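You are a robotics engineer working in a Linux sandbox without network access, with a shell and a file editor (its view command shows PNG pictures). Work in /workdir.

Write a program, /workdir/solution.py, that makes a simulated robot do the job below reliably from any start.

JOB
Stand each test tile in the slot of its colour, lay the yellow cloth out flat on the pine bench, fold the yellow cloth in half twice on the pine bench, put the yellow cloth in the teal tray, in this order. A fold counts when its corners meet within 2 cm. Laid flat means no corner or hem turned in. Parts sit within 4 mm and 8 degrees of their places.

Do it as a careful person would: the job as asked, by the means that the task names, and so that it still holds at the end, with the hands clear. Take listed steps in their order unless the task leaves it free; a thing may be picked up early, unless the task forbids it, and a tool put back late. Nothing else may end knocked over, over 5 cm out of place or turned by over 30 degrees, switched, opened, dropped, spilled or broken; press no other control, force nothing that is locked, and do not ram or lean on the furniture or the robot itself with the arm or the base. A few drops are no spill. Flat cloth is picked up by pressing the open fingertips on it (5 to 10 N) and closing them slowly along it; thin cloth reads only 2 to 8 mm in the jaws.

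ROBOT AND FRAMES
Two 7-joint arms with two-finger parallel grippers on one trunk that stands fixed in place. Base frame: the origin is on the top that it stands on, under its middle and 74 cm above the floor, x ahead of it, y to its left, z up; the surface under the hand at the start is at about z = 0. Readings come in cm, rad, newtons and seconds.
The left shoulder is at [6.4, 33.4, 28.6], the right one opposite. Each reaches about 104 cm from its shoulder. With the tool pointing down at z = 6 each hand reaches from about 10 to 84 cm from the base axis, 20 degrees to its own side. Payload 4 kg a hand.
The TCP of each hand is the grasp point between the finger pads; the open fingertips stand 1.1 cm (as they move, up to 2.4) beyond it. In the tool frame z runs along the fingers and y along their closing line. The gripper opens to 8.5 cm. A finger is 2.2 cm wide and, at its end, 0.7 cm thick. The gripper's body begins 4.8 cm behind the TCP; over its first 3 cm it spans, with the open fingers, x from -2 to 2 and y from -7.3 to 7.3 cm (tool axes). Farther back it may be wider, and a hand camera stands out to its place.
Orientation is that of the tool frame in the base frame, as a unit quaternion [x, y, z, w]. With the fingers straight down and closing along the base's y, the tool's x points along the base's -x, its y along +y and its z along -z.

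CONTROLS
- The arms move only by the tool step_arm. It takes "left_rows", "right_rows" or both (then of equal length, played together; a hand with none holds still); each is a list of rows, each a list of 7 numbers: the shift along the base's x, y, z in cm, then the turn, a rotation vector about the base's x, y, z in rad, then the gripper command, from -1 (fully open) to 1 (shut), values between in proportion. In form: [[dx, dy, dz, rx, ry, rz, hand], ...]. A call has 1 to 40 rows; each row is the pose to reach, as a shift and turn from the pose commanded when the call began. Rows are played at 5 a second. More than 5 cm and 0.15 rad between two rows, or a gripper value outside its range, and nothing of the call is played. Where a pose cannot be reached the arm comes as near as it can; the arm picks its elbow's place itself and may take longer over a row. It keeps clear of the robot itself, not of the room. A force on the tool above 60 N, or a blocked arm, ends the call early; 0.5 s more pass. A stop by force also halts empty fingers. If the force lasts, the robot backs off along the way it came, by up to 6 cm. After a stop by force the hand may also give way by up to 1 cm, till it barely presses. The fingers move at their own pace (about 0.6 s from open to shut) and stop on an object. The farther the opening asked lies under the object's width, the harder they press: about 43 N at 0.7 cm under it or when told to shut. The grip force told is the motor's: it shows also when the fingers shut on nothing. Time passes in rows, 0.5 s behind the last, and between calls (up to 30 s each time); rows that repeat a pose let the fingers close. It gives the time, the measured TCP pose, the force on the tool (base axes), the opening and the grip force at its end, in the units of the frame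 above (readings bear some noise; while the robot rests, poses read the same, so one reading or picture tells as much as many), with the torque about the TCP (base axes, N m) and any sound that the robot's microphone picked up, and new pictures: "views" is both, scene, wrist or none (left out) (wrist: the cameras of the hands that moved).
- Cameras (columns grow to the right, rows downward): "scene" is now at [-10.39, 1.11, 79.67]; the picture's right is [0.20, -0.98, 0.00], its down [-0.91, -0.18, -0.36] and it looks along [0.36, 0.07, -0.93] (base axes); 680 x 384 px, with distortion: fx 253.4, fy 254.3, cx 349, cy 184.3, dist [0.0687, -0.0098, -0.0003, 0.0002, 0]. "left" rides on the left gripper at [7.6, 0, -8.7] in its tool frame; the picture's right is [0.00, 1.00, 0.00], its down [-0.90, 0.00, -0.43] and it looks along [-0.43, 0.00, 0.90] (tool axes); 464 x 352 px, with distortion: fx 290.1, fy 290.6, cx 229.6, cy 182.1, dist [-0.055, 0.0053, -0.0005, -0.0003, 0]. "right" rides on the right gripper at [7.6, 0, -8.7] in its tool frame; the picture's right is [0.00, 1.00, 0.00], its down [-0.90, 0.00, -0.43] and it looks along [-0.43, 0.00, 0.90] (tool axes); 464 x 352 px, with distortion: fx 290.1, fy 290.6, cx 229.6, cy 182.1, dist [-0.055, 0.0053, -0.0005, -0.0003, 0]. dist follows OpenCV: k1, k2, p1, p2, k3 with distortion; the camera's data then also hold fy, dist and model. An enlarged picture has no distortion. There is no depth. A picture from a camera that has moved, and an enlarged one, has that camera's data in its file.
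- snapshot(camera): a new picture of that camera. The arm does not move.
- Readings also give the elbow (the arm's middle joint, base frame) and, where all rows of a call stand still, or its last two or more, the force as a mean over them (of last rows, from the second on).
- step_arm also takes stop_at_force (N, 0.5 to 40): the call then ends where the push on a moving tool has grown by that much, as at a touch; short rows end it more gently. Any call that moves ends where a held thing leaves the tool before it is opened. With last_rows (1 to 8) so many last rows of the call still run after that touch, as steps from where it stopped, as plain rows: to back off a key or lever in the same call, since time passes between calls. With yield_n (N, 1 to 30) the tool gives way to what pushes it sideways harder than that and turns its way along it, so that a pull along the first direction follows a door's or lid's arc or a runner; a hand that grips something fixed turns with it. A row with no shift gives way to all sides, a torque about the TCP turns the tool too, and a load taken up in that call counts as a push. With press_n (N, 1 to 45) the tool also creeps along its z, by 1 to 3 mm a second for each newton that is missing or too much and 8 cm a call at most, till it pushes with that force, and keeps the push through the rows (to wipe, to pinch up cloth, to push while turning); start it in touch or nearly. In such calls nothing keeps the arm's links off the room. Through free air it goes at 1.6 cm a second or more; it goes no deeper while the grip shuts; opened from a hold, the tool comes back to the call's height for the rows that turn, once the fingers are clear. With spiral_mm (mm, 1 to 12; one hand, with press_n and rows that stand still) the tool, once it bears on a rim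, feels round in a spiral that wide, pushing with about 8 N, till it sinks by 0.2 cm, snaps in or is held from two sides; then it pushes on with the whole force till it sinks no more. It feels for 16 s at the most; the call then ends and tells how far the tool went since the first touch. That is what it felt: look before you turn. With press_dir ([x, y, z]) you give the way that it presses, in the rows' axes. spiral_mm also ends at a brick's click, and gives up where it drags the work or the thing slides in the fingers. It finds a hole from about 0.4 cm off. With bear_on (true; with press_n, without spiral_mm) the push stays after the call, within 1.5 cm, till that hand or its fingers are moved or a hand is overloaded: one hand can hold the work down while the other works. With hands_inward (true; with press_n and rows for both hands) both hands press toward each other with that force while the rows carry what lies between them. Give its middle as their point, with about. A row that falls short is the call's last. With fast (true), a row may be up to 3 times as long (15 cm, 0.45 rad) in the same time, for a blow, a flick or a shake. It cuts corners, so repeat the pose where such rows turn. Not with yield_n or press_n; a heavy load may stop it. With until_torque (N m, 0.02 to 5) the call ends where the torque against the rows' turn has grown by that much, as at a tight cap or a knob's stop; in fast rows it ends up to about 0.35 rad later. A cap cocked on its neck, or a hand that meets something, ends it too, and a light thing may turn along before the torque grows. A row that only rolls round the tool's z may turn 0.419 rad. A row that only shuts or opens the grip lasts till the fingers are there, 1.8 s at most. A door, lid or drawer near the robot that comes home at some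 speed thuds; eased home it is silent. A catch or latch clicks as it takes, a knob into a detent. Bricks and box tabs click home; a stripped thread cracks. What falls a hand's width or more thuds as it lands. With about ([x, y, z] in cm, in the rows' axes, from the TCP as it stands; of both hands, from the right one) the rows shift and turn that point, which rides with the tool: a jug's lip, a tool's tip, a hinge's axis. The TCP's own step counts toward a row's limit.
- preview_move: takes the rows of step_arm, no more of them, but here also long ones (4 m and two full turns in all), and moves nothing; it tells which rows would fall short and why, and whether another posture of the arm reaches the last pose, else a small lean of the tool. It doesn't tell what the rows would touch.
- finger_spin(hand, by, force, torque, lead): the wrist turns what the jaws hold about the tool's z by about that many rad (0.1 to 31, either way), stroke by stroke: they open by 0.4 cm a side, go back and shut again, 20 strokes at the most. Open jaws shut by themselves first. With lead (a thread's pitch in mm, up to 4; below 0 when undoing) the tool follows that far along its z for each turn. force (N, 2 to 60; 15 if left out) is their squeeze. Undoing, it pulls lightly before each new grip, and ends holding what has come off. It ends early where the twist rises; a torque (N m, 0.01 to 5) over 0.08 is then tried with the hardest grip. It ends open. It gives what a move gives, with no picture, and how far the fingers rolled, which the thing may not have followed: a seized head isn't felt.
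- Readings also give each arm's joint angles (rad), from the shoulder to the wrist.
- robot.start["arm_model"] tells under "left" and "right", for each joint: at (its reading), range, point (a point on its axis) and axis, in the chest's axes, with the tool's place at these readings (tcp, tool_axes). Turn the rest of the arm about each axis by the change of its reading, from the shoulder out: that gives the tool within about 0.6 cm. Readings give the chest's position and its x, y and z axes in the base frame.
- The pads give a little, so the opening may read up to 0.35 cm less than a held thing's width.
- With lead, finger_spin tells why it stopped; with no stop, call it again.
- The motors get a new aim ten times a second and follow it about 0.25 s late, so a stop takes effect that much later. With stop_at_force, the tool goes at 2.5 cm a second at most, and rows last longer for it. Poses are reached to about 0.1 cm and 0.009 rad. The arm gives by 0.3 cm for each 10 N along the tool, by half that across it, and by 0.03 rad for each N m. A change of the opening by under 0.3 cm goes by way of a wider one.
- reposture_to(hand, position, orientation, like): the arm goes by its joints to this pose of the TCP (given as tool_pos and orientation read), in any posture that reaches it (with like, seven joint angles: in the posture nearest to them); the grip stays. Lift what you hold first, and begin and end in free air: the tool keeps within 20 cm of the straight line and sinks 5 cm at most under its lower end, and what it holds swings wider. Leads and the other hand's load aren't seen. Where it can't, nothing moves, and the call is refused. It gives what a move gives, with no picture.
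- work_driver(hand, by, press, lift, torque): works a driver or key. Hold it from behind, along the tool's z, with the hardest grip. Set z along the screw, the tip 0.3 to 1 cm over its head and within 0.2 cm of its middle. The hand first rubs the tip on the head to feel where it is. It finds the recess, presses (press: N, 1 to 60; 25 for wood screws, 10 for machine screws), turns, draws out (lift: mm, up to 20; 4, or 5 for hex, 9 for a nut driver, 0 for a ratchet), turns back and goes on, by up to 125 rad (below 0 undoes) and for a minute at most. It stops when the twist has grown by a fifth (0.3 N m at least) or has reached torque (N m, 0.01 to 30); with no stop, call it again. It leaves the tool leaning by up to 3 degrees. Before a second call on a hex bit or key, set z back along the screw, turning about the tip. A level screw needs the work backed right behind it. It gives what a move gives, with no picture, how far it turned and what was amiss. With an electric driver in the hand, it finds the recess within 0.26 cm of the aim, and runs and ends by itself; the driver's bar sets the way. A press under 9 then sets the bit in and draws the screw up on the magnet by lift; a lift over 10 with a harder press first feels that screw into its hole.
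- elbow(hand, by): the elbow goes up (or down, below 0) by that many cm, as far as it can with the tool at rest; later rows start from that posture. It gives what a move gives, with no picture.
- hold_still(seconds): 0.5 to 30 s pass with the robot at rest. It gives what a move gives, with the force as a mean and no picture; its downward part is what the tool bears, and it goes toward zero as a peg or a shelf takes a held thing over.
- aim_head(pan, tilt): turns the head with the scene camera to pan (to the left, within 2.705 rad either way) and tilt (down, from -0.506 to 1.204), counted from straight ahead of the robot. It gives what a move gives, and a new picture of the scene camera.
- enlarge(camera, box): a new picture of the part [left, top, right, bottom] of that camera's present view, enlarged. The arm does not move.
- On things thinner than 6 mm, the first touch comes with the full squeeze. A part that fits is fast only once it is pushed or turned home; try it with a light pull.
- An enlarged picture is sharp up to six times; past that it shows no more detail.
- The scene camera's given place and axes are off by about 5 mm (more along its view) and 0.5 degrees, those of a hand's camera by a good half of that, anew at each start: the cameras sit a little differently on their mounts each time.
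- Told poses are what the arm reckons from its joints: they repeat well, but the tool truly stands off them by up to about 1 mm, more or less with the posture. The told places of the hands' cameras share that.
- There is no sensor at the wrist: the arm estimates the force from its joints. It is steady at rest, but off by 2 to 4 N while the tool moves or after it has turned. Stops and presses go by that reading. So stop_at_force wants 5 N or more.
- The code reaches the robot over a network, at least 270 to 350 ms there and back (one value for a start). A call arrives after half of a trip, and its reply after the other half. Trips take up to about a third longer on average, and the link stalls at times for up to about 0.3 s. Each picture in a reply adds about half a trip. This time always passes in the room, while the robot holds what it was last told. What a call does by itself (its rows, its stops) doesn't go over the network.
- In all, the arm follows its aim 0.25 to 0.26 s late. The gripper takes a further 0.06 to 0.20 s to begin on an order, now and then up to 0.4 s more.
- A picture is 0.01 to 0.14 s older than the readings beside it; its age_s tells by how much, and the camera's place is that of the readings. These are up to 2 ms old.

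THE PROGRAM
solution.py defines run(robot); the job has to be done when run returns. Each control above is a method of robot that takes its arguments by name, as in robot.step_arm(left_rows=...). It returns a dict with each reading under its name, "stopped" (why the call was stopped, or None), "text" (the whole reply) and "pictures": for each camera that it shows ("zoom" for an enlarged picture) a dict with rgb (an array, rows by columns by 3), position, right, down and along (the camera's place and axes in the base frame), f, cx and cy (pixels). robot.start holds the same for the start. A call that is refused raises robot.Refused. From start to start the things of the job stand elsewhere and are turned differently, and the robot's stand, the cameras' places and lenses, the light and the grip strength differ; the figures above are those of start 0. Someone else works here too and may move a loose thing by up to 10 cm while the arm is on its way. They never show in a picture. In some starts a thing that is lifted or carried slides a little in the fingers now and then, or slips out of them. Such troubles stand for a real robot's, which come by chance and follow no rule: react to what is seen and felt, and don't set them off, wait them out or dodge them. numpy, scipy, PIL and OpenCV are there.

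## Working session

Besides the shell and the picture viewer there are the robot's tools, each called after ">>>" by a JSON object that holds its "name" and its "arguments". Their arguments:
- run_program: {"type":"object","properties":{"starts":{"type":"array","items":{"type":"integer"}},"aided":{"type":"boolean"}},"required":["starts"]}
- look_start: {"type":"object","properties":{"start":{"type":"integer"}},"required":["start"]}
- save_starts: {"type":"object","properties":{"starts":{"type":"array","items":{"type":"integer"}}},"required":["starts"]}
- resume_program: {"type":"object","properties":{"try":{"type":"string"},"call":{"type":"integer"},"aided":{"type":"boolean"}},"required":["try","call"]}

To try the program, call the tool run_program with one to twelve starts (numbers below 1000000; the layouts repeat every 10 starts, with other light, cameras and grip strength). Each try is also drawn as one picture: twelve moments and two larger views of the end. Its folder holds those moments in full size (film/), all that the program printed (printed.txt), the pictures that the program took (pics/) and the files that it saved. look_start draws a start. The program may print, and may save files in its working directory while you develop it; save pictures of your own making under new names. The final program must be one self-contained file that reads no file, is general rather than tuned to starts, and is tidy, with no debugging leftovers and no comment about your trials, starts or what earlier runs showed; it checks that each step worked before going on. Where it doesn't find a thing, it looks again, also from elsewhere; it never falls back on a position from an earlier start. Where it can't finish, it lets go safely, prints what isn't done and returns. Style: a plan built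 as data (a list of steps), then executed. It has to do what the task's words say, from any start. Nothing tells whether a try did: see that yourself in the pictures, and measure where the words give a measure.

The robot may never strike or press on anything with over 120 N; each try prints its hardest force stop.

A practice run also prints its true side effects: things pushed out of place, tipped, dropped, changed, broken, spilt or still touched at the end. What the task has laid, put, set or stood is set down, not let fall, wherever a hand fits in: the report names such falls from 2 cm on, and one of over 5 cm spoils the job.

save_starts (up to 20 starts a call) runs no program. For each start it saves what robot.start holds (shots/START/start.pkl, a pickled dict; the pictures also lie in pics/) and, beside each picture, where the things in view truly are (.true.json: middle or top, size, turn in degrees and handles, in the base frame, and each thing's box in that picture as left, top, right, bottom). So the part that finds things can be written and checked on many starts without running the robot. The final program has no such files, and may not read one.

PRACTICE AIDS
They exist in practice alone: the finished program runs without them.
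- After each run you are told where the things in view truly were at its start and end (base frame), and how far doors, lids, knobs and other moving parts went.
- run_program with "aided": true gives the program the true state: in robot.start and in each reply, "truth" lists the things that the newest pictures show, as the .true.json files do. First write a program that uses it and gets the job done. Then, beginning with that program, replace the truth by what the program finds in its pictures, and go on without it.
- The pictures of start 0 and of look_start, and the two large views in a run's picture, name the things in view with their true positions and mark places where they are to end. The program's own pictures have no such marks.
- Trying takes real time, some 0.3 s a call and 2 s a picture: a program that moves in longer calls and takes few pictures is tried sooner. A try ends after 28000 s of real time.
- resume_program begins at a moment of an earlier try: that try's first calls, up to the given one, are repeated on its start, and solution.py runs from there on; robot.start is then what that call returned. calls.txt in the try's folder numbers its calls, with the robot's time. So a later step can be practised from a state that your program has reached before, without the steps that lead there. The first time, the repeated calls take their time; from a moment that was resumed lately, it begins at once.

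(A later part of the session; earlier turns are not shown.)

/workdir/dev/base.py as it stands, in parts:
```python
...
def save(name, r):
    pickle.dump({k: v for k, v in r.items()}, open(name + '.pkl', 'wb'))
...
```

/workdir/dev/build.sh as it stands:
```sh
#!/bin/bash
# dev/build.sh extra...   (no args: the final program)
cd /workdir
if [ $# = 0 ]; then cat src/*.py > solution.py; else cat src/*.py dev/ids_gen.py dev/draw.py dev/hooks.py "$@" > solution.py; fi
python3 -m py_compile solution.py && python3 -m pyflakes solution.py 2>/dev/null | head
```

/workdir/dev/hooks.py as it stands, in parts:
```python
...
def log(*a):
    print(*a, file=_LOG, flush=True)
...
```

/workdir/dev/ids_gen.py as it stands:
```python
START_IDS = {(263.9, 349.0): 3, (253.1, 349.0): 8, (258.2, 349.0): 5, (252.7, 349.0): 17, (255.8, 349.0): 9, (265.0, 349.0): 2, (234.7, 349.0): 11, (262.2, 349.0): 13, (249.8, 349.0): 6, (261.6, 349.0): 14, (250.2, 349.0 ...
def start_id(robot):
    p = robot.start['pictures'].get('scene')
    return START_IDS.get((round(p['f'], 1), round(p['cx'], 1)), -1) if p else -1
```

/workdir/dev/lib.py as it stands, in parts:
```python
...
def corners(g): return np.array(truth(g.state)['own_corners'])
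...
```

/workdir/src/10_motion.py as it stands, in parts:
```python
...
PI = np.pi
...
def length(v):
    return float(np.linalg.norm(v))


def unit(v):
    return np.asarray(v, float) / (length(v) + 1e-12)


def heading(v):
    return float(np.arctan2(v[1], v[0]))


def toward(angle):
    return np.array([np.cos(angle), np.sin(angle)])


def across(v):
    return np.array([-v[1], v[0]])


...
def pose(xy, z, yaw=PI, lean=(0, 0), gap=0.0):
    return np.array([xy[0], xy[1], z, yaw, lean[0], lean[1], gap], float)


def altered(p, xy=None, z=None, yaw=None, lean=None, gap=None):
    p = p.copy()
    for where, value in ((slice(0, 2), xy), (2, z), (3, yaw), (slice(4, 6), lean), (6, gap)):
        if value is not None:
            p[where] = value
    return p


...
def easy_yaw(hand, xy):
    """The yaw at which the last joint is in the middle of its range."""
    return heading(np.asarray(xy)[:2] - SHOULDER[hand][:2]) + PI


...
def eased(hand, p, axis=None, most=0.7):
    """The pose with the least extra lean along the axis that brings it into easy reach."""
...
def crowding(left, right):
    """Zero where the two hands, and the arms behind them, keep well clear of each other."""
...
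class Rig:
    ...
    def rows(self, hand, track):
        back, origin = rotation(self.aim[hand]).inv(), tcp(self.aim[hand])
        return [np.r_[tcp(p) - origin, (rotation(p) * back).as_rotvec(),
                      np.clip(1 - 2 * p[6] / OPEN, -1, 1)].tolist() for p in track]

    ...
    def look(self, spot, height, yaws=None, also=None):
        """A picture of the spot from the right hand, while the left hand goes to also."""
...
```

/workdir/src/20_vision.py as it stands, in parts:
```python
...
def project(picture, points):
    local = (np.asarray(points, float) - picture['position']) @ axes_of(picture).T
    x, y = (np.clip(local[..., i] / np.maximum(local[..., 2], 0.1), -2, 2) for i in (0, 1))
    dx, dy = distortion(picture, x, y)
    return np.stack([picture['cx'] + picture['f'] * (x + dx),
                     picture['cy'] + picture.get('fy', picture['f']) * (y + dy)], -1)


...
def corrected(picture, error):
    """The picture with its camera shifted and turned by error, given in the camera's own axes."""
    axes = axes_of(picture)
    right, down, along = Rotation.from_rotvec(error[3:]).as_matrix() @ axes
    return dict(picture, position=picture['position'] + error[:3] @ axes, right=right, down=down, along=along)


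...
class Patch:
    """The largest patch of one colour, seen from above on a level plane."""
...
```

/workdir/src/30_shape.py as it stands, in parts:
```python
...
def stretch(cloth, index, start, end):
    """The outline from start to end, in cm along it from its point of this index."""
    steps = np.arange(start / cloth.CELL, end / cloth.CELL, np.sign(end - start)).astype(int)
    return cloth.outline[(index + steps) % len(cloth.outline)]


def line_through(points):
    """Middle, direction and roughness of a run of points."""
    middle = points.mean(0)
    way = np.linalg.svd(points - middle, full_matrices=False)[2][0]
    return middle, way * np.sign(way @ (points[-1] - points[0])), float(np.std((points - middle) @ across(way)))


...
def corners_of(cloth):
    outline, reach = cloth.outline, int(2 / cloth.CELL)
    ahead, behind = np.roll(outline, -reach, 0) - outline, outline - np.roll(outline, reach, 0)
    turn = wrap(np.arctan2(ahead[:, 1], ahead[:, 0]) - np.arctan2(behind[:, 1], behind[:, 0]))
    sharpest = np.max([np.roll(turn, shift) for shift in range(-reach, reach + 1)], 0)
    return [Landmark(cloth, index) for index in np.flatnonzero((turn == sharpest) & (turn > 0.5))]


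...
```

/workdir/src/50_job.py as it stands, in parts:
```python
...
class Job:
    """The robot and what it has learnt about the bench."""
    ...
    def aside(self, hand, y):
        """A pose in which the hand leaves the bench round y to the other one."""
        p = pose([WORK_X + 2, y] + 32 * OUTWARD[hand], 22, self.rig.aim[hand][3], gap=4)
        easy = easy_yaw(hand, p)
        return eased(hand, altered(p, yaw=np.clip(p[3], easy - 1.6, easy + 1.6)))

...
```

```bash
cd /workdir
grep -h -E '== cloth.*open 0\.(8|9)' runs/01[67]_start*/log.txt | cut -c1-170; cat > dev/x2.py <<'E'
def run(robot):
    job = Job(robot); rig = job.rig
    rig.look(np.array([41, -20.]), 54, None, job.aside('left', -20))
    def pv(goals):
        ways = {h: [altered(g, z=17), g] for h, g in goals.items()}
        t0 = _time.time()
        r = robot.preview_move(**{h + '_rows': rig.rows(h, w) for h, w in ways.items()})
        return r, _time.time() - t0
    r, dt = pv({'left': pose((41, 0), 1, 3 * PI / 2), 'right': pose((41, -24), 1, PI / 2)}); print({k: v for k, v in r.items()}, dt)
    r, dt = pv({'left': pose((28, -27), 1, PI), 'right': pose((52, -27), 1, PI)}); print(r['text'], r.get('stopped'), dt)
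    r, dt = pv({'left': pose((55, -47), 1, PI), 'right': pose((28, -47), 1, PI)}); print(r['text'], dt)
    for cx, cy in ((41, -11), (41, -26), (41, 2), (41, -39), (30, -11), (30, -26)):
        for span in (14, 24):
            out = []
            for deg in range(-30, 211, 30):
                d = toward(np.radians(deg)) * span / 2; g = {}
                for h, s in (('left', 1), ('right', -1)):
                    xy = np.array([cx, cy]) + s * d; g[h] = eased(h, pose(xy, 1, easy_yaw(h, xy)), most=0.4)
                    g[h] = eased(h, pose(xy, 1, np.radians(deg) + (PI if s > 0 else 0)), most=0.4)
                try:
                    r, dt = pv(g); tx = r['text']
                except robot.Refused as e: tx = 'REF'
                log(cx, cy, span, deg, tx)
                out.append('%d:%s%.0f' % (deg, 'R' if tx == 'REF' else 'M' if 'other arm' in tx else 'S' if 'fall short' in tx or 'falls short' in tx else '.', crowding(g['left'], g['right'])))
            print(cx, cy, span, ' '.join(out))
E
dev/build.sh dev/x2.py
```

```text
== cloth 7 t 439.2 [ 40.8 -13.2] [26.2 28.1] misfit [2.1 1.8] open 0.92 sides [25.8, 27.3, 25.5, 26.2] diag 38.0 36.1 z [0.1, 0.1, 0.1, 0.1]
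== cloth 7 t 442.3 [ 40.9 -14.4] [26.5 27.9] misfit [1.8 2.6] open 0.87 sides [26.4, 24.9, 24.6, 27.1] diag 36.3 36.5 z [0.1, 0.1, 1.4, 1.3]
== cloth 4 t 315.4 [ 42.3 -26.3] [27.3 27.5] misfit [4.4 4.3] open 0.81 sides [21.5, 24.3, 26.4, 25.8] diag 34.9 33.6 z [0.1, 3.6, 0.1, 2.4]
== cloth 5 t 341.6 [ 40.6 -31.2] [27.  27.4] misfit [6.9 4.9] open 0.89 sides [26.7, 25.1, 21.8, 20.7] diag 37.4 28.0 z [0.1, 0.5, 0.9, 0.1]
== cloth 6 t 367.6 [ 41.2 -27.4] [26.9 28. ] misfit [2.  1.6] open 0.93 sides [25.7, 25.6, 26.1, 25.3] diag 37.2 35.3 z [0.1, 0.1, 0.1, 2.3]
== cloth 7 t 378.0 [ 41.3 -27.5] [26.9 27.8] misfit [1.9 1.5] open 0.93 sides [25.7, 25.6, 26.1, 25.3] diag 37.2 35.3 z [0.1, 0.1, 0.1, 2.3]
== cloth 6 t 444.8 [ 41.3 -13.2] [26.7 27.4] misfit [2.7 3.6] open 0.86 sides [26.1, 25.9, 26.8, 23.3] diag 37.3 34.9 z [0.1, 0.1, 0.1, 0.1]
== cloth 7 t 475.4 [ 39.2 -13.4] [25.9 27.8] misfit [1.5 2.2] open 0.86 sides [26.5, 25.3, 25.3, 25.3] diag 36.9 35.5 z [0.1, 0.1, 0.1, 0.1]
== cloth 6 t 454.2 [ 39.8 -12.1] [25.1 27.5] misfit [2.6 3. ] open 0.82 sides [21.7, 26.3, 23.7, 25.6] diag 35.2 33.7 z [0.5, 0.1, 0.1, 0.1]
== cloth 4 t 324.0 [ 40.8 -13.8] [27.6 27.3] misfit [1.1 1.2] open 0.95 sides [26.4, 26.6, 26.6, 26.8] diag 37.3 38.0 z [0.1, 0.2, 1.0, 0.1]
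== cloth 5 t 351.8 [ 39.4 -12.5] [27.6 27.7] misfit [1.5 1.6] open 0.98 sides [27.2, 27.1, 25.6, 26.4] diag 37.9 37.3 z [0.1, 0.1, 1.1, 0.2]
== cloth 6 t 383.0 [ 40.9 -13.7] [27.8 27.7] misfit [0.8 0.7] open 0.99 sides [26.8, 27.4, 27.4, 27.2] diag 38.5 38.4 z [0.1, 0.1, 0.1, 0.1]
== cloth 7 t 290.4 [ 41.2 -26. ] [27.  27.5] misfit [3.9 4.5] open 0.88 sides [25.2, 23.7, 26.3, 26.4] diag 36.5 35.3 z [0.5, 0.1, 0.1, 0.2]
== cloth 7 t 284.9 [ 40.2 -12.8] [26.9 25.1] misfit [3.1 2.2] open 0.83 sides [22.4, 23.2, 23.6, 22.5] diag 31.3 33.6 z [0.1, 0.1, 1.3, 0.1]
== cloth 8 t 317.7 [ 41.2 -16.2] [26.9 26.8] misfit [2.5 3.4] open 0.86 sides [23.2, 26.6, 25.3, 24.9] diag 34.5 36.2 z [0.1, 0.1, 1.2, 1.4]
== cloth 9 t 355.2 [ 42.6 -13.5] [27.3 27.9] misfit [2.  1.8] open 0.92 sides [26.4, 23.3, 26.6, 26.9] diag 36.5 36.5 z [0.1, 0.1, 0.7, 0.7]
== cloth 10 t 384.5 [ 39.5 -14.3] [26.9 26.1] misfit [3.2 2.6] open 0.86 sides [23.7, 25.8, 26.3, 22.8] diag 34.5 35.0 z [0.1, 0.1, 0.9, 0.4]
== cloth 11 t 417.5 [ 41.8 -14.9] [24.2 26.9] misfit [2.7 2. ] open 0.80 sides [23.3, 22.6, 24.3, 23.0] diag 32.8 33.2 z [0.1, 0.1, 0.9, 0.1]
== cloth 12 t 451.3 [ 41.3 -12.9] [27.  26.5] misfit [2.9 2.4] open 0.84 sides [22.4, 24.4, 26.3, 24.8] diag 35.3 33.8 z [0.1, 0.1, 1.1, 1.2]
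== cloth 9 t 343.6 [ 37.9 -12. ] [25.5 27.8] misfit [1.8 2.5] open 0.85 sides [25.4, 26.7, 22.1, 26.2] diag 35.2 35.9 z [0.7, 0.1, 0.1, 0.3]
== cloth 10 t 383.3 [ 39.4 -11.3] [27.6 27.5] misfit [1.3 1.2] open 0.95 sides [25.4, 27.1, 27.3, 26.8] diag 38.2 37.1 z [0.4, 0.1, 0.1, 0.1]
== cloth 11 t 412.9 [ 41.5 -12.2] [27.4 27.4] misfit [1.5 1.1] open 0.94 sides [26.8, 25.3, 26.7, 26.5] diag 36.8 37.7 z [0.5, 0.2, 0.1, 0.1]
== cloth 12 t 435.9 [ 39.9 -12.3] [26.7 27.3] misfit [1.4 1.8] open 0.90 sides [26.0, 26.0, 26.3, 25.4] diag 36.7 36.7 z [0.7, 0.2, 0.1, 0.1]
== cloth 13 t 469.6 [ 43.7 -11.8] [27.  27.5] misfit [1.3 1.2] open 0.94 sides [26.7, 25.9, 26.6, 27.0] diag 38.0 37.0 z [0.3, 0.1, 0.1, 0.2]
== cloth 11 t 295.6 [ 38.3 -12.7] [27.3 28. ] misfit [2.  1.7] open 0.94 sides [26.1, 26.0, 27.1, 26.6] diag 37.7 37.0 z [1.6, 0.1, 0.1, 0.1]
== cloth 12 t 325.2 [ 42.  -13.3] [27.6 27.7] misfit [1.7 1.8] open 0.95 sides [27.1, 27.3, 25.3, 26.7] diag 38.3 37.0 z [0.1, 0.1, 0.1, 0.1]
```

>>> {"name": "run_program", "arguments": {"starts": [0]}}

```text
start 0: the program ran to its end; ended at 42 s after 112 calls; force stops 0; side effects: none; picture: runs/018_start0/film.png
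truly, at the start (base frame, cm): curing rest middle [38.8, -63.7, 2.3], turned 99.0 degrees; green test tile middle [38.0, -77.0, 3.9], turned 99.0 degrees; red test tile middle [49.1, -75.3, 3.9], turned 99.0 degrees; cream test tile middle [32.5, -77.9, 3.9], turned 99.0 degrees; blue test tile middle [43.6, -76.2, 3.9], turned 99.0 degrees; yellow cloth middle [23.9, -14.1, 1.7], its own corners [[25.1, -12.3, 1.4], [36.3, -14.5, 0.9], [19.9, -20.1, 0.1], [12.4, -9.5, 0.1]], 28% lying open; pine bench top [17.0, -24.2, 0.0], turned -90.0 degrees; linen tray top [46.9, -17.4, 0.4], turned 89.0 degrees; curing leaflet middle [3.8, -61.2, 13.3], turned 95.0 degrees; teal tray middle [46.9, -17.4, 1.3], turned 89.0 degrees; curing board middle [39.7, -69.7, 0.5], turned 99.0 degrees; blue work shorts middle [40.1, 16.9, 3.4], its own corners (two of the hem, then the upper outer ends) [[44.7, 15.9, 0.1], [43.8, 28.8, 0.1], [33.4, 28.7, 0.6], [30.8, 13.9, 0.2]], the middle of its top edge [38.1, 24.5, 0.1], 18% lying open
truly, at the end (base frame, cm): curing rest middle [38.8, -63.7, 2.3], turned 99.0 degrees; cream test tile middle [32.5, -77.9, 3.9], turned 99.0 degrees; yellow cloth middle [23.9, -14.1, 1.7], its own corners [[25.1, -12.3, 1.4], [36.3, -14.5, 0.9], [19.9, -20.1, 0.1], [12.4, -9.5, 0.1]], 28% lying open; pine bench top [17.0, -24.2, 0.0], turned -90.0 degrees; linen tray top [46.9, -17.4, 0.4], turned 89.0 degrees; blue work shorts middle [40.1, 16.9, 3.4], its own corners (two of the hem, then the upper outer ends) [[44.7, 15.9, 0.1], [43.8, 28.8, 0.1], [33.4, 28.7, 0.6], [30.8, 13.9, 0.2]], the middle of its top edge [38.1, 24.5, 0.1], 18% lying open; teal tray middle [46.9, -17.4, 1.3], turned 89.0 degrees
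{'stopped': None, 'text': 'every row is in reach', 'every row is in reach': '', 'pictures': {}} 0.6730968952178955
every row is in reach None 0.9358494281768799
left hand would fall short: row 1, 2 (row 1: joint 4 at its end (1 is at the shoulder); short by 26.4 cm and 0.925 rad; no clear posture reaches the last pose from here) 0.913062334060669
41 -11 14 -30:M10 0:.6 30:.4 60:S4 90:.4 120:.3 150:.4 180:.6 210:M7
41 -11 24 -30:S7 0:.0 30:.0 60:S0 90:.0 120:.0 150:.0 180:.0 210:.4
41 -26 14 -30:M17 0:.6 30:.3 60:S3 90:S4 120:.4 150:.5 180:.5 210:M6
41 -26 24 -30:.7 0:.2 30:.0 60:S0 90:.0 120:.0 150:.0 180:.4 210:.5
41 2 14 -30:M9 0:.6 30:.4 60:S4 90:.4 120:.3 150:.4 180:.6 210:M9
41 2 24 -30:S5 0:.0 30:.0 60:S0 90:.0 120:.0 150:.0 180:.0 210:.5
41 -39 14 -30:M18 0:.4 30:.0 60:S0 90:S0 120:.0 150:.1 180:.1 210:.2
41 -39 24 -30:S9 0:S0 30:.0 60:S0 90:S0 120:.0 150:.2 180:.6 210:.5
30 -11 14 -30:M9 0:.5 30:.5 60:S5 90:.4 120:.3 150:.4 180:.4 210:M7
30 -11 24 -30:M4 0:S0 30:.0 60:S0 90:.0 120:.0 150:.0 180:.0 210:.5
30 -26 14 -30:M15 0:M25 30:M24 60:S6 90:.3 120:.3 150:.4 180:.5 210:M6
30 -26 24 -30:M11 0:M9 30:.4 60:S0 90:.0 120:.0 150:.2 180:M9 210:M11
```

```bash
cd /workdir && cat dev/collect.py dev/t6.py dev/mock.py dev/ed.py; python3 -c "import sklearn" ; nproc; free -g | head -2
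```

```text
# gathers (outline patch, true corners) of all cloth looks into tmp/looks.pkl
import glob, json, re, pickle, sys, os
src = ''.join(open(f).read() for f in sorted(glob.glob('/workdir/src/[123]*.py'))); exec(src)
def loadpic(path):
    p = json.load(open(path[:-4] + '.json')); p['rgb'] = cv2.imread(path)[..., ::-1].copy(); p['position'] = np.array(p['position']); p['gap'] = 8.5; return p
out = pickle.load(open('tmp/looks.pkl','rb')) if os.path.exists('tmp/looks.pkl') else []
for d in sys.argv[1:]:
    L = open(d + '/log.txt').read().split('\n'); err = np.zeros(6)
    pics = [(f, np.array(json.load(open(f[:-4] + '.json'))['position'])) for f in sorted(glob.glob(d + '/pics/*right.png'))]
    pics = [p for p in pics if p[1][2] > 50]; used = 0; last=None
    for i, l in enumerate(L):
        if '> camera_error [' in l: err = np.array(eval(l.split('camera_error')[1].split('(')[0]))
        if l.startswith('== cloth'):
            prev = next(x for x in L[i::-1] if x.startswith('#')); m = re.search(r'(\[\[.*\]\])', prev)
            if not m: continue
            true = np.array(eval(m.group(1))); r = eval(re.search(r' r(\[.*?\])', prev).group(1))
            cam = np.array(r[:3]) + rotation(np.r_[r, 0]).apply([7.6, 0, -11.1]); mid = np.array(re.search(r't \S+ \[(.*?)\]', l).group(1).split(), float)
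            for k in range(used, len(pics)):
                if length(pics[k][1] - cam) < 1.5:
                    P = Patch(corrected(loadpic(pics[k][0]), err), 'yellow', mid, 0.2)
                    if P.area > 50 and length(P.rectangle()[0] - mid) < 0.5:
                        used = k + 1
                        if last is None or np.abs(last-true).max()>1: out.append(dict(name=d[5:] + ' ' + l.split()[2], file=pics[k][0], err=err, true=true, outline=P.outline, area=P.area, open=float(l.split('open')[1].split()[0])))
                        last=true
                        break
pickle.dump(out, open('tmp/looks.pkl', 'wb')); print(len(out))
import glob, pickle
exec(''.join(open(f).read() for f in sorted(glob.glob('/workdir/src/[123]*.py'))))
class C: CELL=0.2
D=pickle.load(open('tmp/looks.pkl','rb')); T=[]; rows=[]
for d in D:
    if d['name'].endswith(' 1') and not d['name'].startswith('016_start0'): continue
    c=C(); c.outline=d['outline']; c.area=d['area']; K=corners_of(c); tr=d['true'][:,:2]
    lab=[(lambda x: int(x.argmin()) if x.min()<2.2 else None)(np.linalg.norm(tr-k.at,axis=1)) for k in K]
    if d['open']<0.7: T+=[(k.trueness,l is not None) for k,l in zip(K,lab)]
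    for (a,la),(b,lb) in itertools.permutations(zip(K,lab),2):
        span,way=length(b.at-a.at),unit(b.at-a.at); run=(b.index-a.index)%len(c.outline)*.2
        if not 11<span<30 or run>45 or d['open']>0.7: continue
        inward=(stretch(c,a.index,0,run)-a.at)@across(way)
        good=la is not None and lb is not None and (la-lb)%2==1
        if good or min(a.trueness,b.trueness)>0.3: rows.append((good,d['name'],'span %.0f run %.0f tr %.1f %.1f bulge %.1f conc %.1f cos %.2f %.2f'%(span,run,a.trueness,b.trueness,-inward.min(),inward.max(),a.forward@way,-b.backward@way), la,lb))
T=np.array(T)
for lo,hi in ((0,.05),(.05,.2),(.2,.4),(.4,.6),(.6,.8),(.8,1.01)):
    m=(T[:,0]>=lo)&(T[:,0]<hi); print(lo,hi,m.sum(),T[m,1].mean().round(2))
for r in sorted(rows): print(*r)
"""crude kinematic stand-in for the robot: catches typos, row limits, reach"""
import sys, os, pickle, json, numpy as np, cv2, inspect
from scipy.spatial.transform import Rotation as R
os.makedirs('/workdir/tmp/mock', exist_ok=True); os.chdir('/workdir/tmp/mock')
S = {}; exec(compile(open('/workdir/solution.py').read(), 'solution.py', 'exec'), S)
class Robot:
    class Refused(Exception): pass
    def __init__(s, n):
        s.start = pickle.load(open(f'/workdir/shots/{n}/start.pkl', 'rb')); s.t = 0
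        T = {}
        for c in ('scene', 'right'): T.update({t['name']: t for t in json.load(open(f'/workdir/shots/{n}/pics/000_{c}.true.json'))['things']})
        s.p = {h: np.array(s.start[h + '_tool_pos'], float) for h in S['HANDS']}; s.R = {h: R.from_quat(s.start[h + '_orientation']) for h in s.p}; s.g = {h: 8.5 for h in s.p}
        s.rest = S['Rest'](T['curing rest']['centre'][:2], np.radians(T['curing rest']['yaw'] - 90), ('blue', 'cream', 'red', 'green'))
        ax = S['toward'](s.rest.angle); s.tiles = {c: S['Tile'](s.rest.middle - 13.3 * S['across'](ax) + ax * 5.6 * (i - 1.5), s.rest.angle + np.pi / 2, 6.9) for i, c in enumerate(['cream', 'green', 'blue', 'red'])}
        s.dy = T['yellow cloth']['centre'][1] + 14; s.tray = np.array([46.8, -17.4 + s.dy]); s.held = None
        s.cloth = np.array([[36, -14], [28, -8], [17, -6], [13, -9], [15, -17], [20, -20], [31, -19]]) + [0, s.dy]; s.stage = 0; s.worst = 0
    def pic(s, h):
        p = dict(s.start['pictures'][h]); 
        if h == 'scene': return p
        p['position'] = s.p[h] + s.R[h].apply([7.6, 0, -8.7]); p['right'], p['down'], p['along'] = s.R[h].apply([[0, 1, 0], [-0.9032, 0, -0.4292], [-0.4292, 0, 0.9032]])
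        v, u = np.indices((352, 464)); xy = S['on_plane'](p, np.dstack([u, v]), 0.2); im = np.zeros((352, 464, 3), np.uint8); im[:] = (130, 90, 55)
        def flat(poly, z, col):
            xy = S['on_plane'](p, np.dstack([u, v]), z); m = np.zeros((2000, 2000), np.uint8); cv2.fillPoly(m, [np.int32((np.array(poly) + [20, 120]) * 10)], 1)
            i = np.clip(np.int32((xy + [20, 120]) * 10), 0, 1999); im[m[i[..., 1], i[..., 0]] > 0] = col
        sq = np.array([(1, 1), (1, -1), (-1, -1), (-1, 1)])
        flat(np.array([40, 19 + s.dy]) + sq * [10, 13], 1, (55, 65, 85)); flat(s.tray + sq * 9.5, 2.5, (70, 110, 105)); flat(s.cloth, 0.2, (170, 135, 45))
        C = dict(green=(70, 110, 55), red=(140, 50, 45), cream=(200, 180, 150), blue=(65, 100, 135)); ax = S['toward'](s.rest.angle)
        for c in C:
            for side in (1, -1):
                q = s.rest.mark(c, side) + (sq * [1.15, 0.62]) @ np.array([ax, S['across'](ax)]); cv2.fillPoly(im, [np.int32(S['project'](p, np.c_[q, [3.7] * 4]) * 16)], C[c], shift=4)
        for c, t in s.tiles.items():
            if s.held != c: cv2.fillPoly(im, [np.int32(t.silhouette(p) * 16)], C[c], shift=4)
        p['rgb'] = im; return p
    def reply(s, cams):
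        r = dict(t=round(s.t, 1), stopped=None, text='', pictures={c: s.pic(c) for c in cams})
        for h in s.p: r.update({h + '_tool_pos': s.p[h].tolist(), h + '_orientation': s.R[h].as_quat().tolist(), h + '_finger_gap': max(s.g[h], 1.55 if s.held in s.tiles and h == 'right' else 0.25), h + '_wrist_force': [0, 0, 0], h + '_elbow': [0, 0, 0]})
        return r
    def snapshot(s, camera): return s.reply([camera])
    def step_arm(s, left_rows=None, right_rows=None, views='none', **k):
        rows = {h: np.array(r) for h, r in (('left', left_rows), ('right', right_rows)) if r is not None}; json.dumps([left_rows, right_rows, k])
        assert len({len(r) for r in rows.values()}) == 1
        stack = [f.function for f in inspect.stack()]
        for h, r in rows.items():
            assert 1 <= len(r) <= 40
            z = np.vstack([np.zeros(7), r]); step = np.linalg.norm(np.diff(z[:, :3], axis=0), axis=1).max(); turn = (R.from_rotvec(z[1:, 3:6]) * R.from_rotvec(z[:-1, 3:6]).inv()).magnitude().max()
            assert step <= 5 and turn <= 0.15, (step, turn)
            for row in r:
                q = s.p[h] + row[:3]; w = q - (R.from_rotvec(row[3:6]) * s.R[h]).apply([0, 0, 31]) - S['SHOULDER'][h]; d = np.linalg.norm(w)
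                if not 25.5 < d < 72: print('REACH', h, round(d, 1), q.round(0), stack[2:6]); break
            s.p[h] = s.p[h] + r[-1, :3]; s.R[h] = R.from_rotvec(r[-1, 3:6]) * s.R[h]; g = (1 - r[-1, 6]) * 4.25
            if h == 'right':
                tip = s.p[h] + s.R[h].apply([0, 0, 2.4])
                if g < 0.1 and s.held is None:
                    s.held = next((c for c, t in s.tiles.items() if np.linalg.norm(t.middle - tip[:2]) < 1), 'tray' if 'slide_tray' in stack else None); s.at = tip
                elif g > 2 and s.held:
                    if s.held == 'tray':
                        if np.linalg.norm(s.cloth.mean(0) - s.tray) < 5: s.cloth = s.cloth + (tip - s.at)[:2]
                        s.tray = s.tray + (tip - s.at)[:2]
                    else: s.tiles[s.held].middle = tip[:2]; s.tiles[s.held].top = round(tip[2] + 2.8, 1)
                    s.held = None
            s.g[h] = g
        if 'clear_tray' in stack and 'release' in stack: s.cloth = np.array([[30, -14], [28, -8], [17, -6], [13, -9], [15, -17], [20, -20], [29, -19]]) + [0, s.dy]
        elif 'release' in stack or ('iron' in stack and len(r) < 5):
            c = np.array([40.5, -13 + s.dy]); sq = np.array([(1, 1), (1, -1), (-1, -1), (-1, 1)]); s.stage += 1
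            s.cloth = {1: c + np.array([[-15, 0], [-5, 8], [8, 11], [14, -9], [-3, -7]]), 2: c + np.array([[-13.8, 13.8], [-13.8, -13.8], [13, -13.8], [13, 5], [5, 13]]), 3: c + sq * 13.8, 4: c + (sq * [6.9, 13.8]) @ np.array([[.643, .766], [-.766, .643]]), 5: c + sq * 6.9}.get(s.stage, s.tray + sq * 6.9)
        s.t += 0.2 * len(r) + 0.9
        return s.reply([c for c in rows] if views != 'none' else [])
r = Robot(int(sys.argv[1])); S['run'](r); print('done', r.t, r.tray)
def sub(path, old, new):
    s=open(path).read(); assert s.count(old)==1, (path, old[:50], s.count(old)); open(path,'w').write(s.replace(old,new))
def between(path, start, end, new):
    s=open(path).read(); i=s.index(start); j=s.index(end,i) if end else len(s); open(path,'w').write(s[:i]+new+s[j:])
2
               total        used        free      shared  buff/cache   available
Mem:               3           0           3           0           0           3Traceback (most recent call last):
  File "<string>", line 1, in <module>
    import sklearn
ModuleNotFoundError: No module named 'sklearn'
```

```bash
cd /workdir && python3 dev/collect.py runs/017_start{0,1,2,3,4,5,6,7,8,9,10,11} && cat > dev/t7.py <<'E'
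# which features tell a true, single-layer corner?
import glob, pickle, json
exec(''.join(open(f).read() for f in sorted(glob.glob('/workdir/src/[123]*.py'))))
def loadpic(path):
    p = json.load(open(path[:-4] + '.json')); p['rgb'] = cv2.imread(path)[..., ::-1].copy(); p['position'] = np.array(p['position']); p['gap'] = 8.5; return p
D=pickle.load(open('tmp/looks.pkl','rb')); rows=[]; tiles=[]
for d in D:
    if d['name'].endswith(' 1') and not d['name'].startswith('016_start0'): continue
    pic=corrected(loadpic(d['file']),d['err']); c=Patch(pic,'yellow',d['outline'].mean(0),0.2); tr=d['true']
    light=cv2.GaussianBlur(np.log(pic['rgb'][...,:2].astype(np.float32).mean(2)+4),(0,0),1.0)
    for k in corners_of(c):
        dist=np.sort(np.linalg.norm(tr[:,:2]-k.at,axis=1)); mid=unit(k.forward+k.backward)
        if (k.forward@across(mid))>0: mid=-mid
        g=np.array([(a,b) for a in np.arange(0.7,5.1,.35) for b in np.arange(0.7,5.1,.35) if a+b<6.5]); pts=k.at+g[:,:1]*k.forward+g[:,1:]*k.backward
        uv=project(pic,np.c_[pts,np.full(len(pts),0.2)]); v=map_coordinates(light,uv.T[::-1],order=1)
        angle=(heading(k.backward)-heading(k.forward))%(2*PI)
        r=max(line_through(stretch(c,k.index,0.8*s,5*s))[2] for s in (1,-1)); r8=max(line_through(stretch(c,k.index,0.8*s,8*s))[2] for s in (1,-1))
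        tip=length(c.outline[k.index]-k.at)
        rows.append([dist[0],dist[1],k.trueness,abs(angle-PI/2),r,r8,v.std(),tip,d['open']])
        if k.trueness>0.3 and d['open']<0.75:
            X,Y=np.meshgrid(np.arange(-2,8,.125),np.arange(-5,5,.125),indexing='ij'); P=k.at+X[...,None]*mid+Y[...,None]*across(mid)
            uv=project(pic,np.dstack([P,np.full_like(X,.2)])).astype(np.float32); tiles.append((dist[0]<1.6,dist[1]<5,cv2.remap(pic['rgb'],uv[...,0],uv[...,1],cv2.INTER_CUBIC)[...,::-1].copy(),k.trueness))
R=np.array(rows); np.save('tmp/corner_feats.npy',R)
out=[]
for want in (True,False):
    T=[t for t in tiles if t[0]==want][:96]
    for t in T: cv2.putText(t[2],'%.1f%s'%(t[3],'D' if t[1] else ''),(1,10),0,.35,(255,255,255),1)
    ims=[t[2] for t in T]+[np.zeros((80,80,3),np.uint8)]*(96-len(T)); out+=[np.hstack(ims[i:i+16]) for i in range(0,96,16)]+[np.full((8,1280,3),255,np.uint8)]
cv2.imwrite('tmp/corners.png',np.vstack(out)); print(R.shape, sum(t[0] for t in tiles), len(tiles))
E
python3 dev/t7.py
```

```text
196
(1026, 9) 133 275
```

View /workdir/tmp/corners.png

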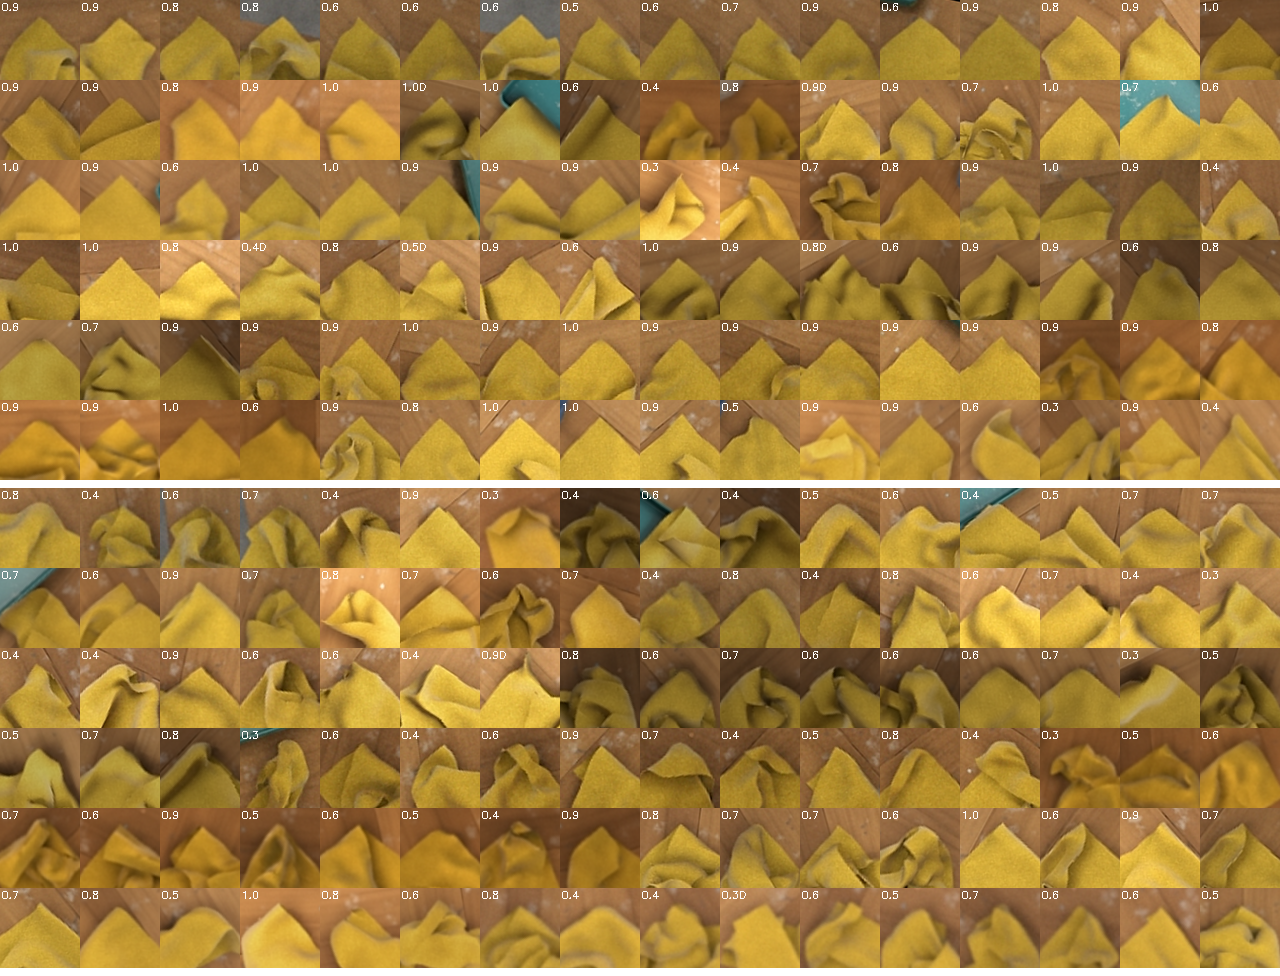

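```bash
cd /workdir && python3 - <<'E'
import numpy as np
from scipy.optimize import minimize
R=np.load('tmp/corner_feats.npy'); R=R[R[:,8]<0.8]; y=(R[:,0]<1.6)&(R[:,1]>4); print(len(R),y.mean())
F={'ang':np.minimum(R[:,3],1),'r':np.log(R[:,4]+.05),'r8':np.log(R[:,5]+.05),'sh':np.log(R[:,6]+.01),'tip':R[:,7]}
def auc(s): 
    o=np.argsort(np.argsort(s)); return (o[y].mean()-(y.sum()-1)/2)/(~y).sum()
print('old',auc(R[:,2]))
for ks in (['ang','r'],['sh'],['ang','sh'],['ang','r','sh'],['ang','r','r8','sh','tip']):
    X=np.c_[np.ones(len(R)),np.array([F[k] for k in ks]).T]
    f=lambda w:np.logaddexp(0,-(2*y-1)*(X@w)).mean()
    w=minimize(f,np.zeros(X.shape[1])).x; p=1/(1+np.exp(-X@w)); print(ks,w.round(2),'loss %.3f auc %.3f'%(f(w),auc(p)),[(t,int((p>t).sum()),round(y[p>t].mean(),2)) for t in (.3,.5,.7,.85) if (p>t).any()])
print([(t,int((R[:,2]>t).sum()),round(y[R[:,2]>t].mean(),2)) for t in (.3,.5,.7,.85)], y.sum())
print(np.percentile(R[y,6],[10,25,50,75,90]),np.percentile(R[~y,6],[5,10,25,50,75,90]))
E
```

```text
907 0.3164277839029768
old 0.7099865123075194
['ang', 'r'] [-0.36 -2.02 -0.3 ] loss 0.569 auc 0.707 [(0.3, 468, np.float64(0.43)), (0.5, 138, np.float64(0.74))]
['sh'] [-3.13 -1.01] loss 0.587 auc 0.653 [(0.3, 411, np.float64(0.42)), (0.5, 103, np.float64(0.64)), (0.7, 2, np.float64(1.0))]
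['ang', 'sh'] [-1.61 -1.78 -0.7 ] loss 0.555 auc 0.717 [(0.3, 445, np.float64(0.46)), (0.5, 158, np.float64(0.68)), (0.7, 15, np.float64(1.0))]
['ang', 'r', 'sh'] [-1.46 -1.82  0.15 -0.75] loss 0.555 auc 0.718 [(0.3, 443, np.float64(0.46)), (0.5, 167, np.float64(0.64)), (0.7, 14, np.float64(1.0))]
['ang', 'r', 'r8', 'sh', 'tip'] [-1.05 -2.29  0.12  0.02 -0.76 -0.96] loss 0.551 auc 0.722 [(0.3, 414, np.float64(0.47)), (0.5, 159, np.float64(0.68)), (0.7, 22, np.float64(1.0))]
[(0.3, 298, np.float64(0.51)), (0.5, 227, np.float64(0.59)), (0.7, 152, np.float64(0.69)), (0.85, 93, np.float64(0.84))] 287
[0.02180281 0.03668736 0.0738903  0.12536125 0.17859533] [0.03278087 0.04314856 0.07124466 0.11023938 0.15298893 0.20342429]
```

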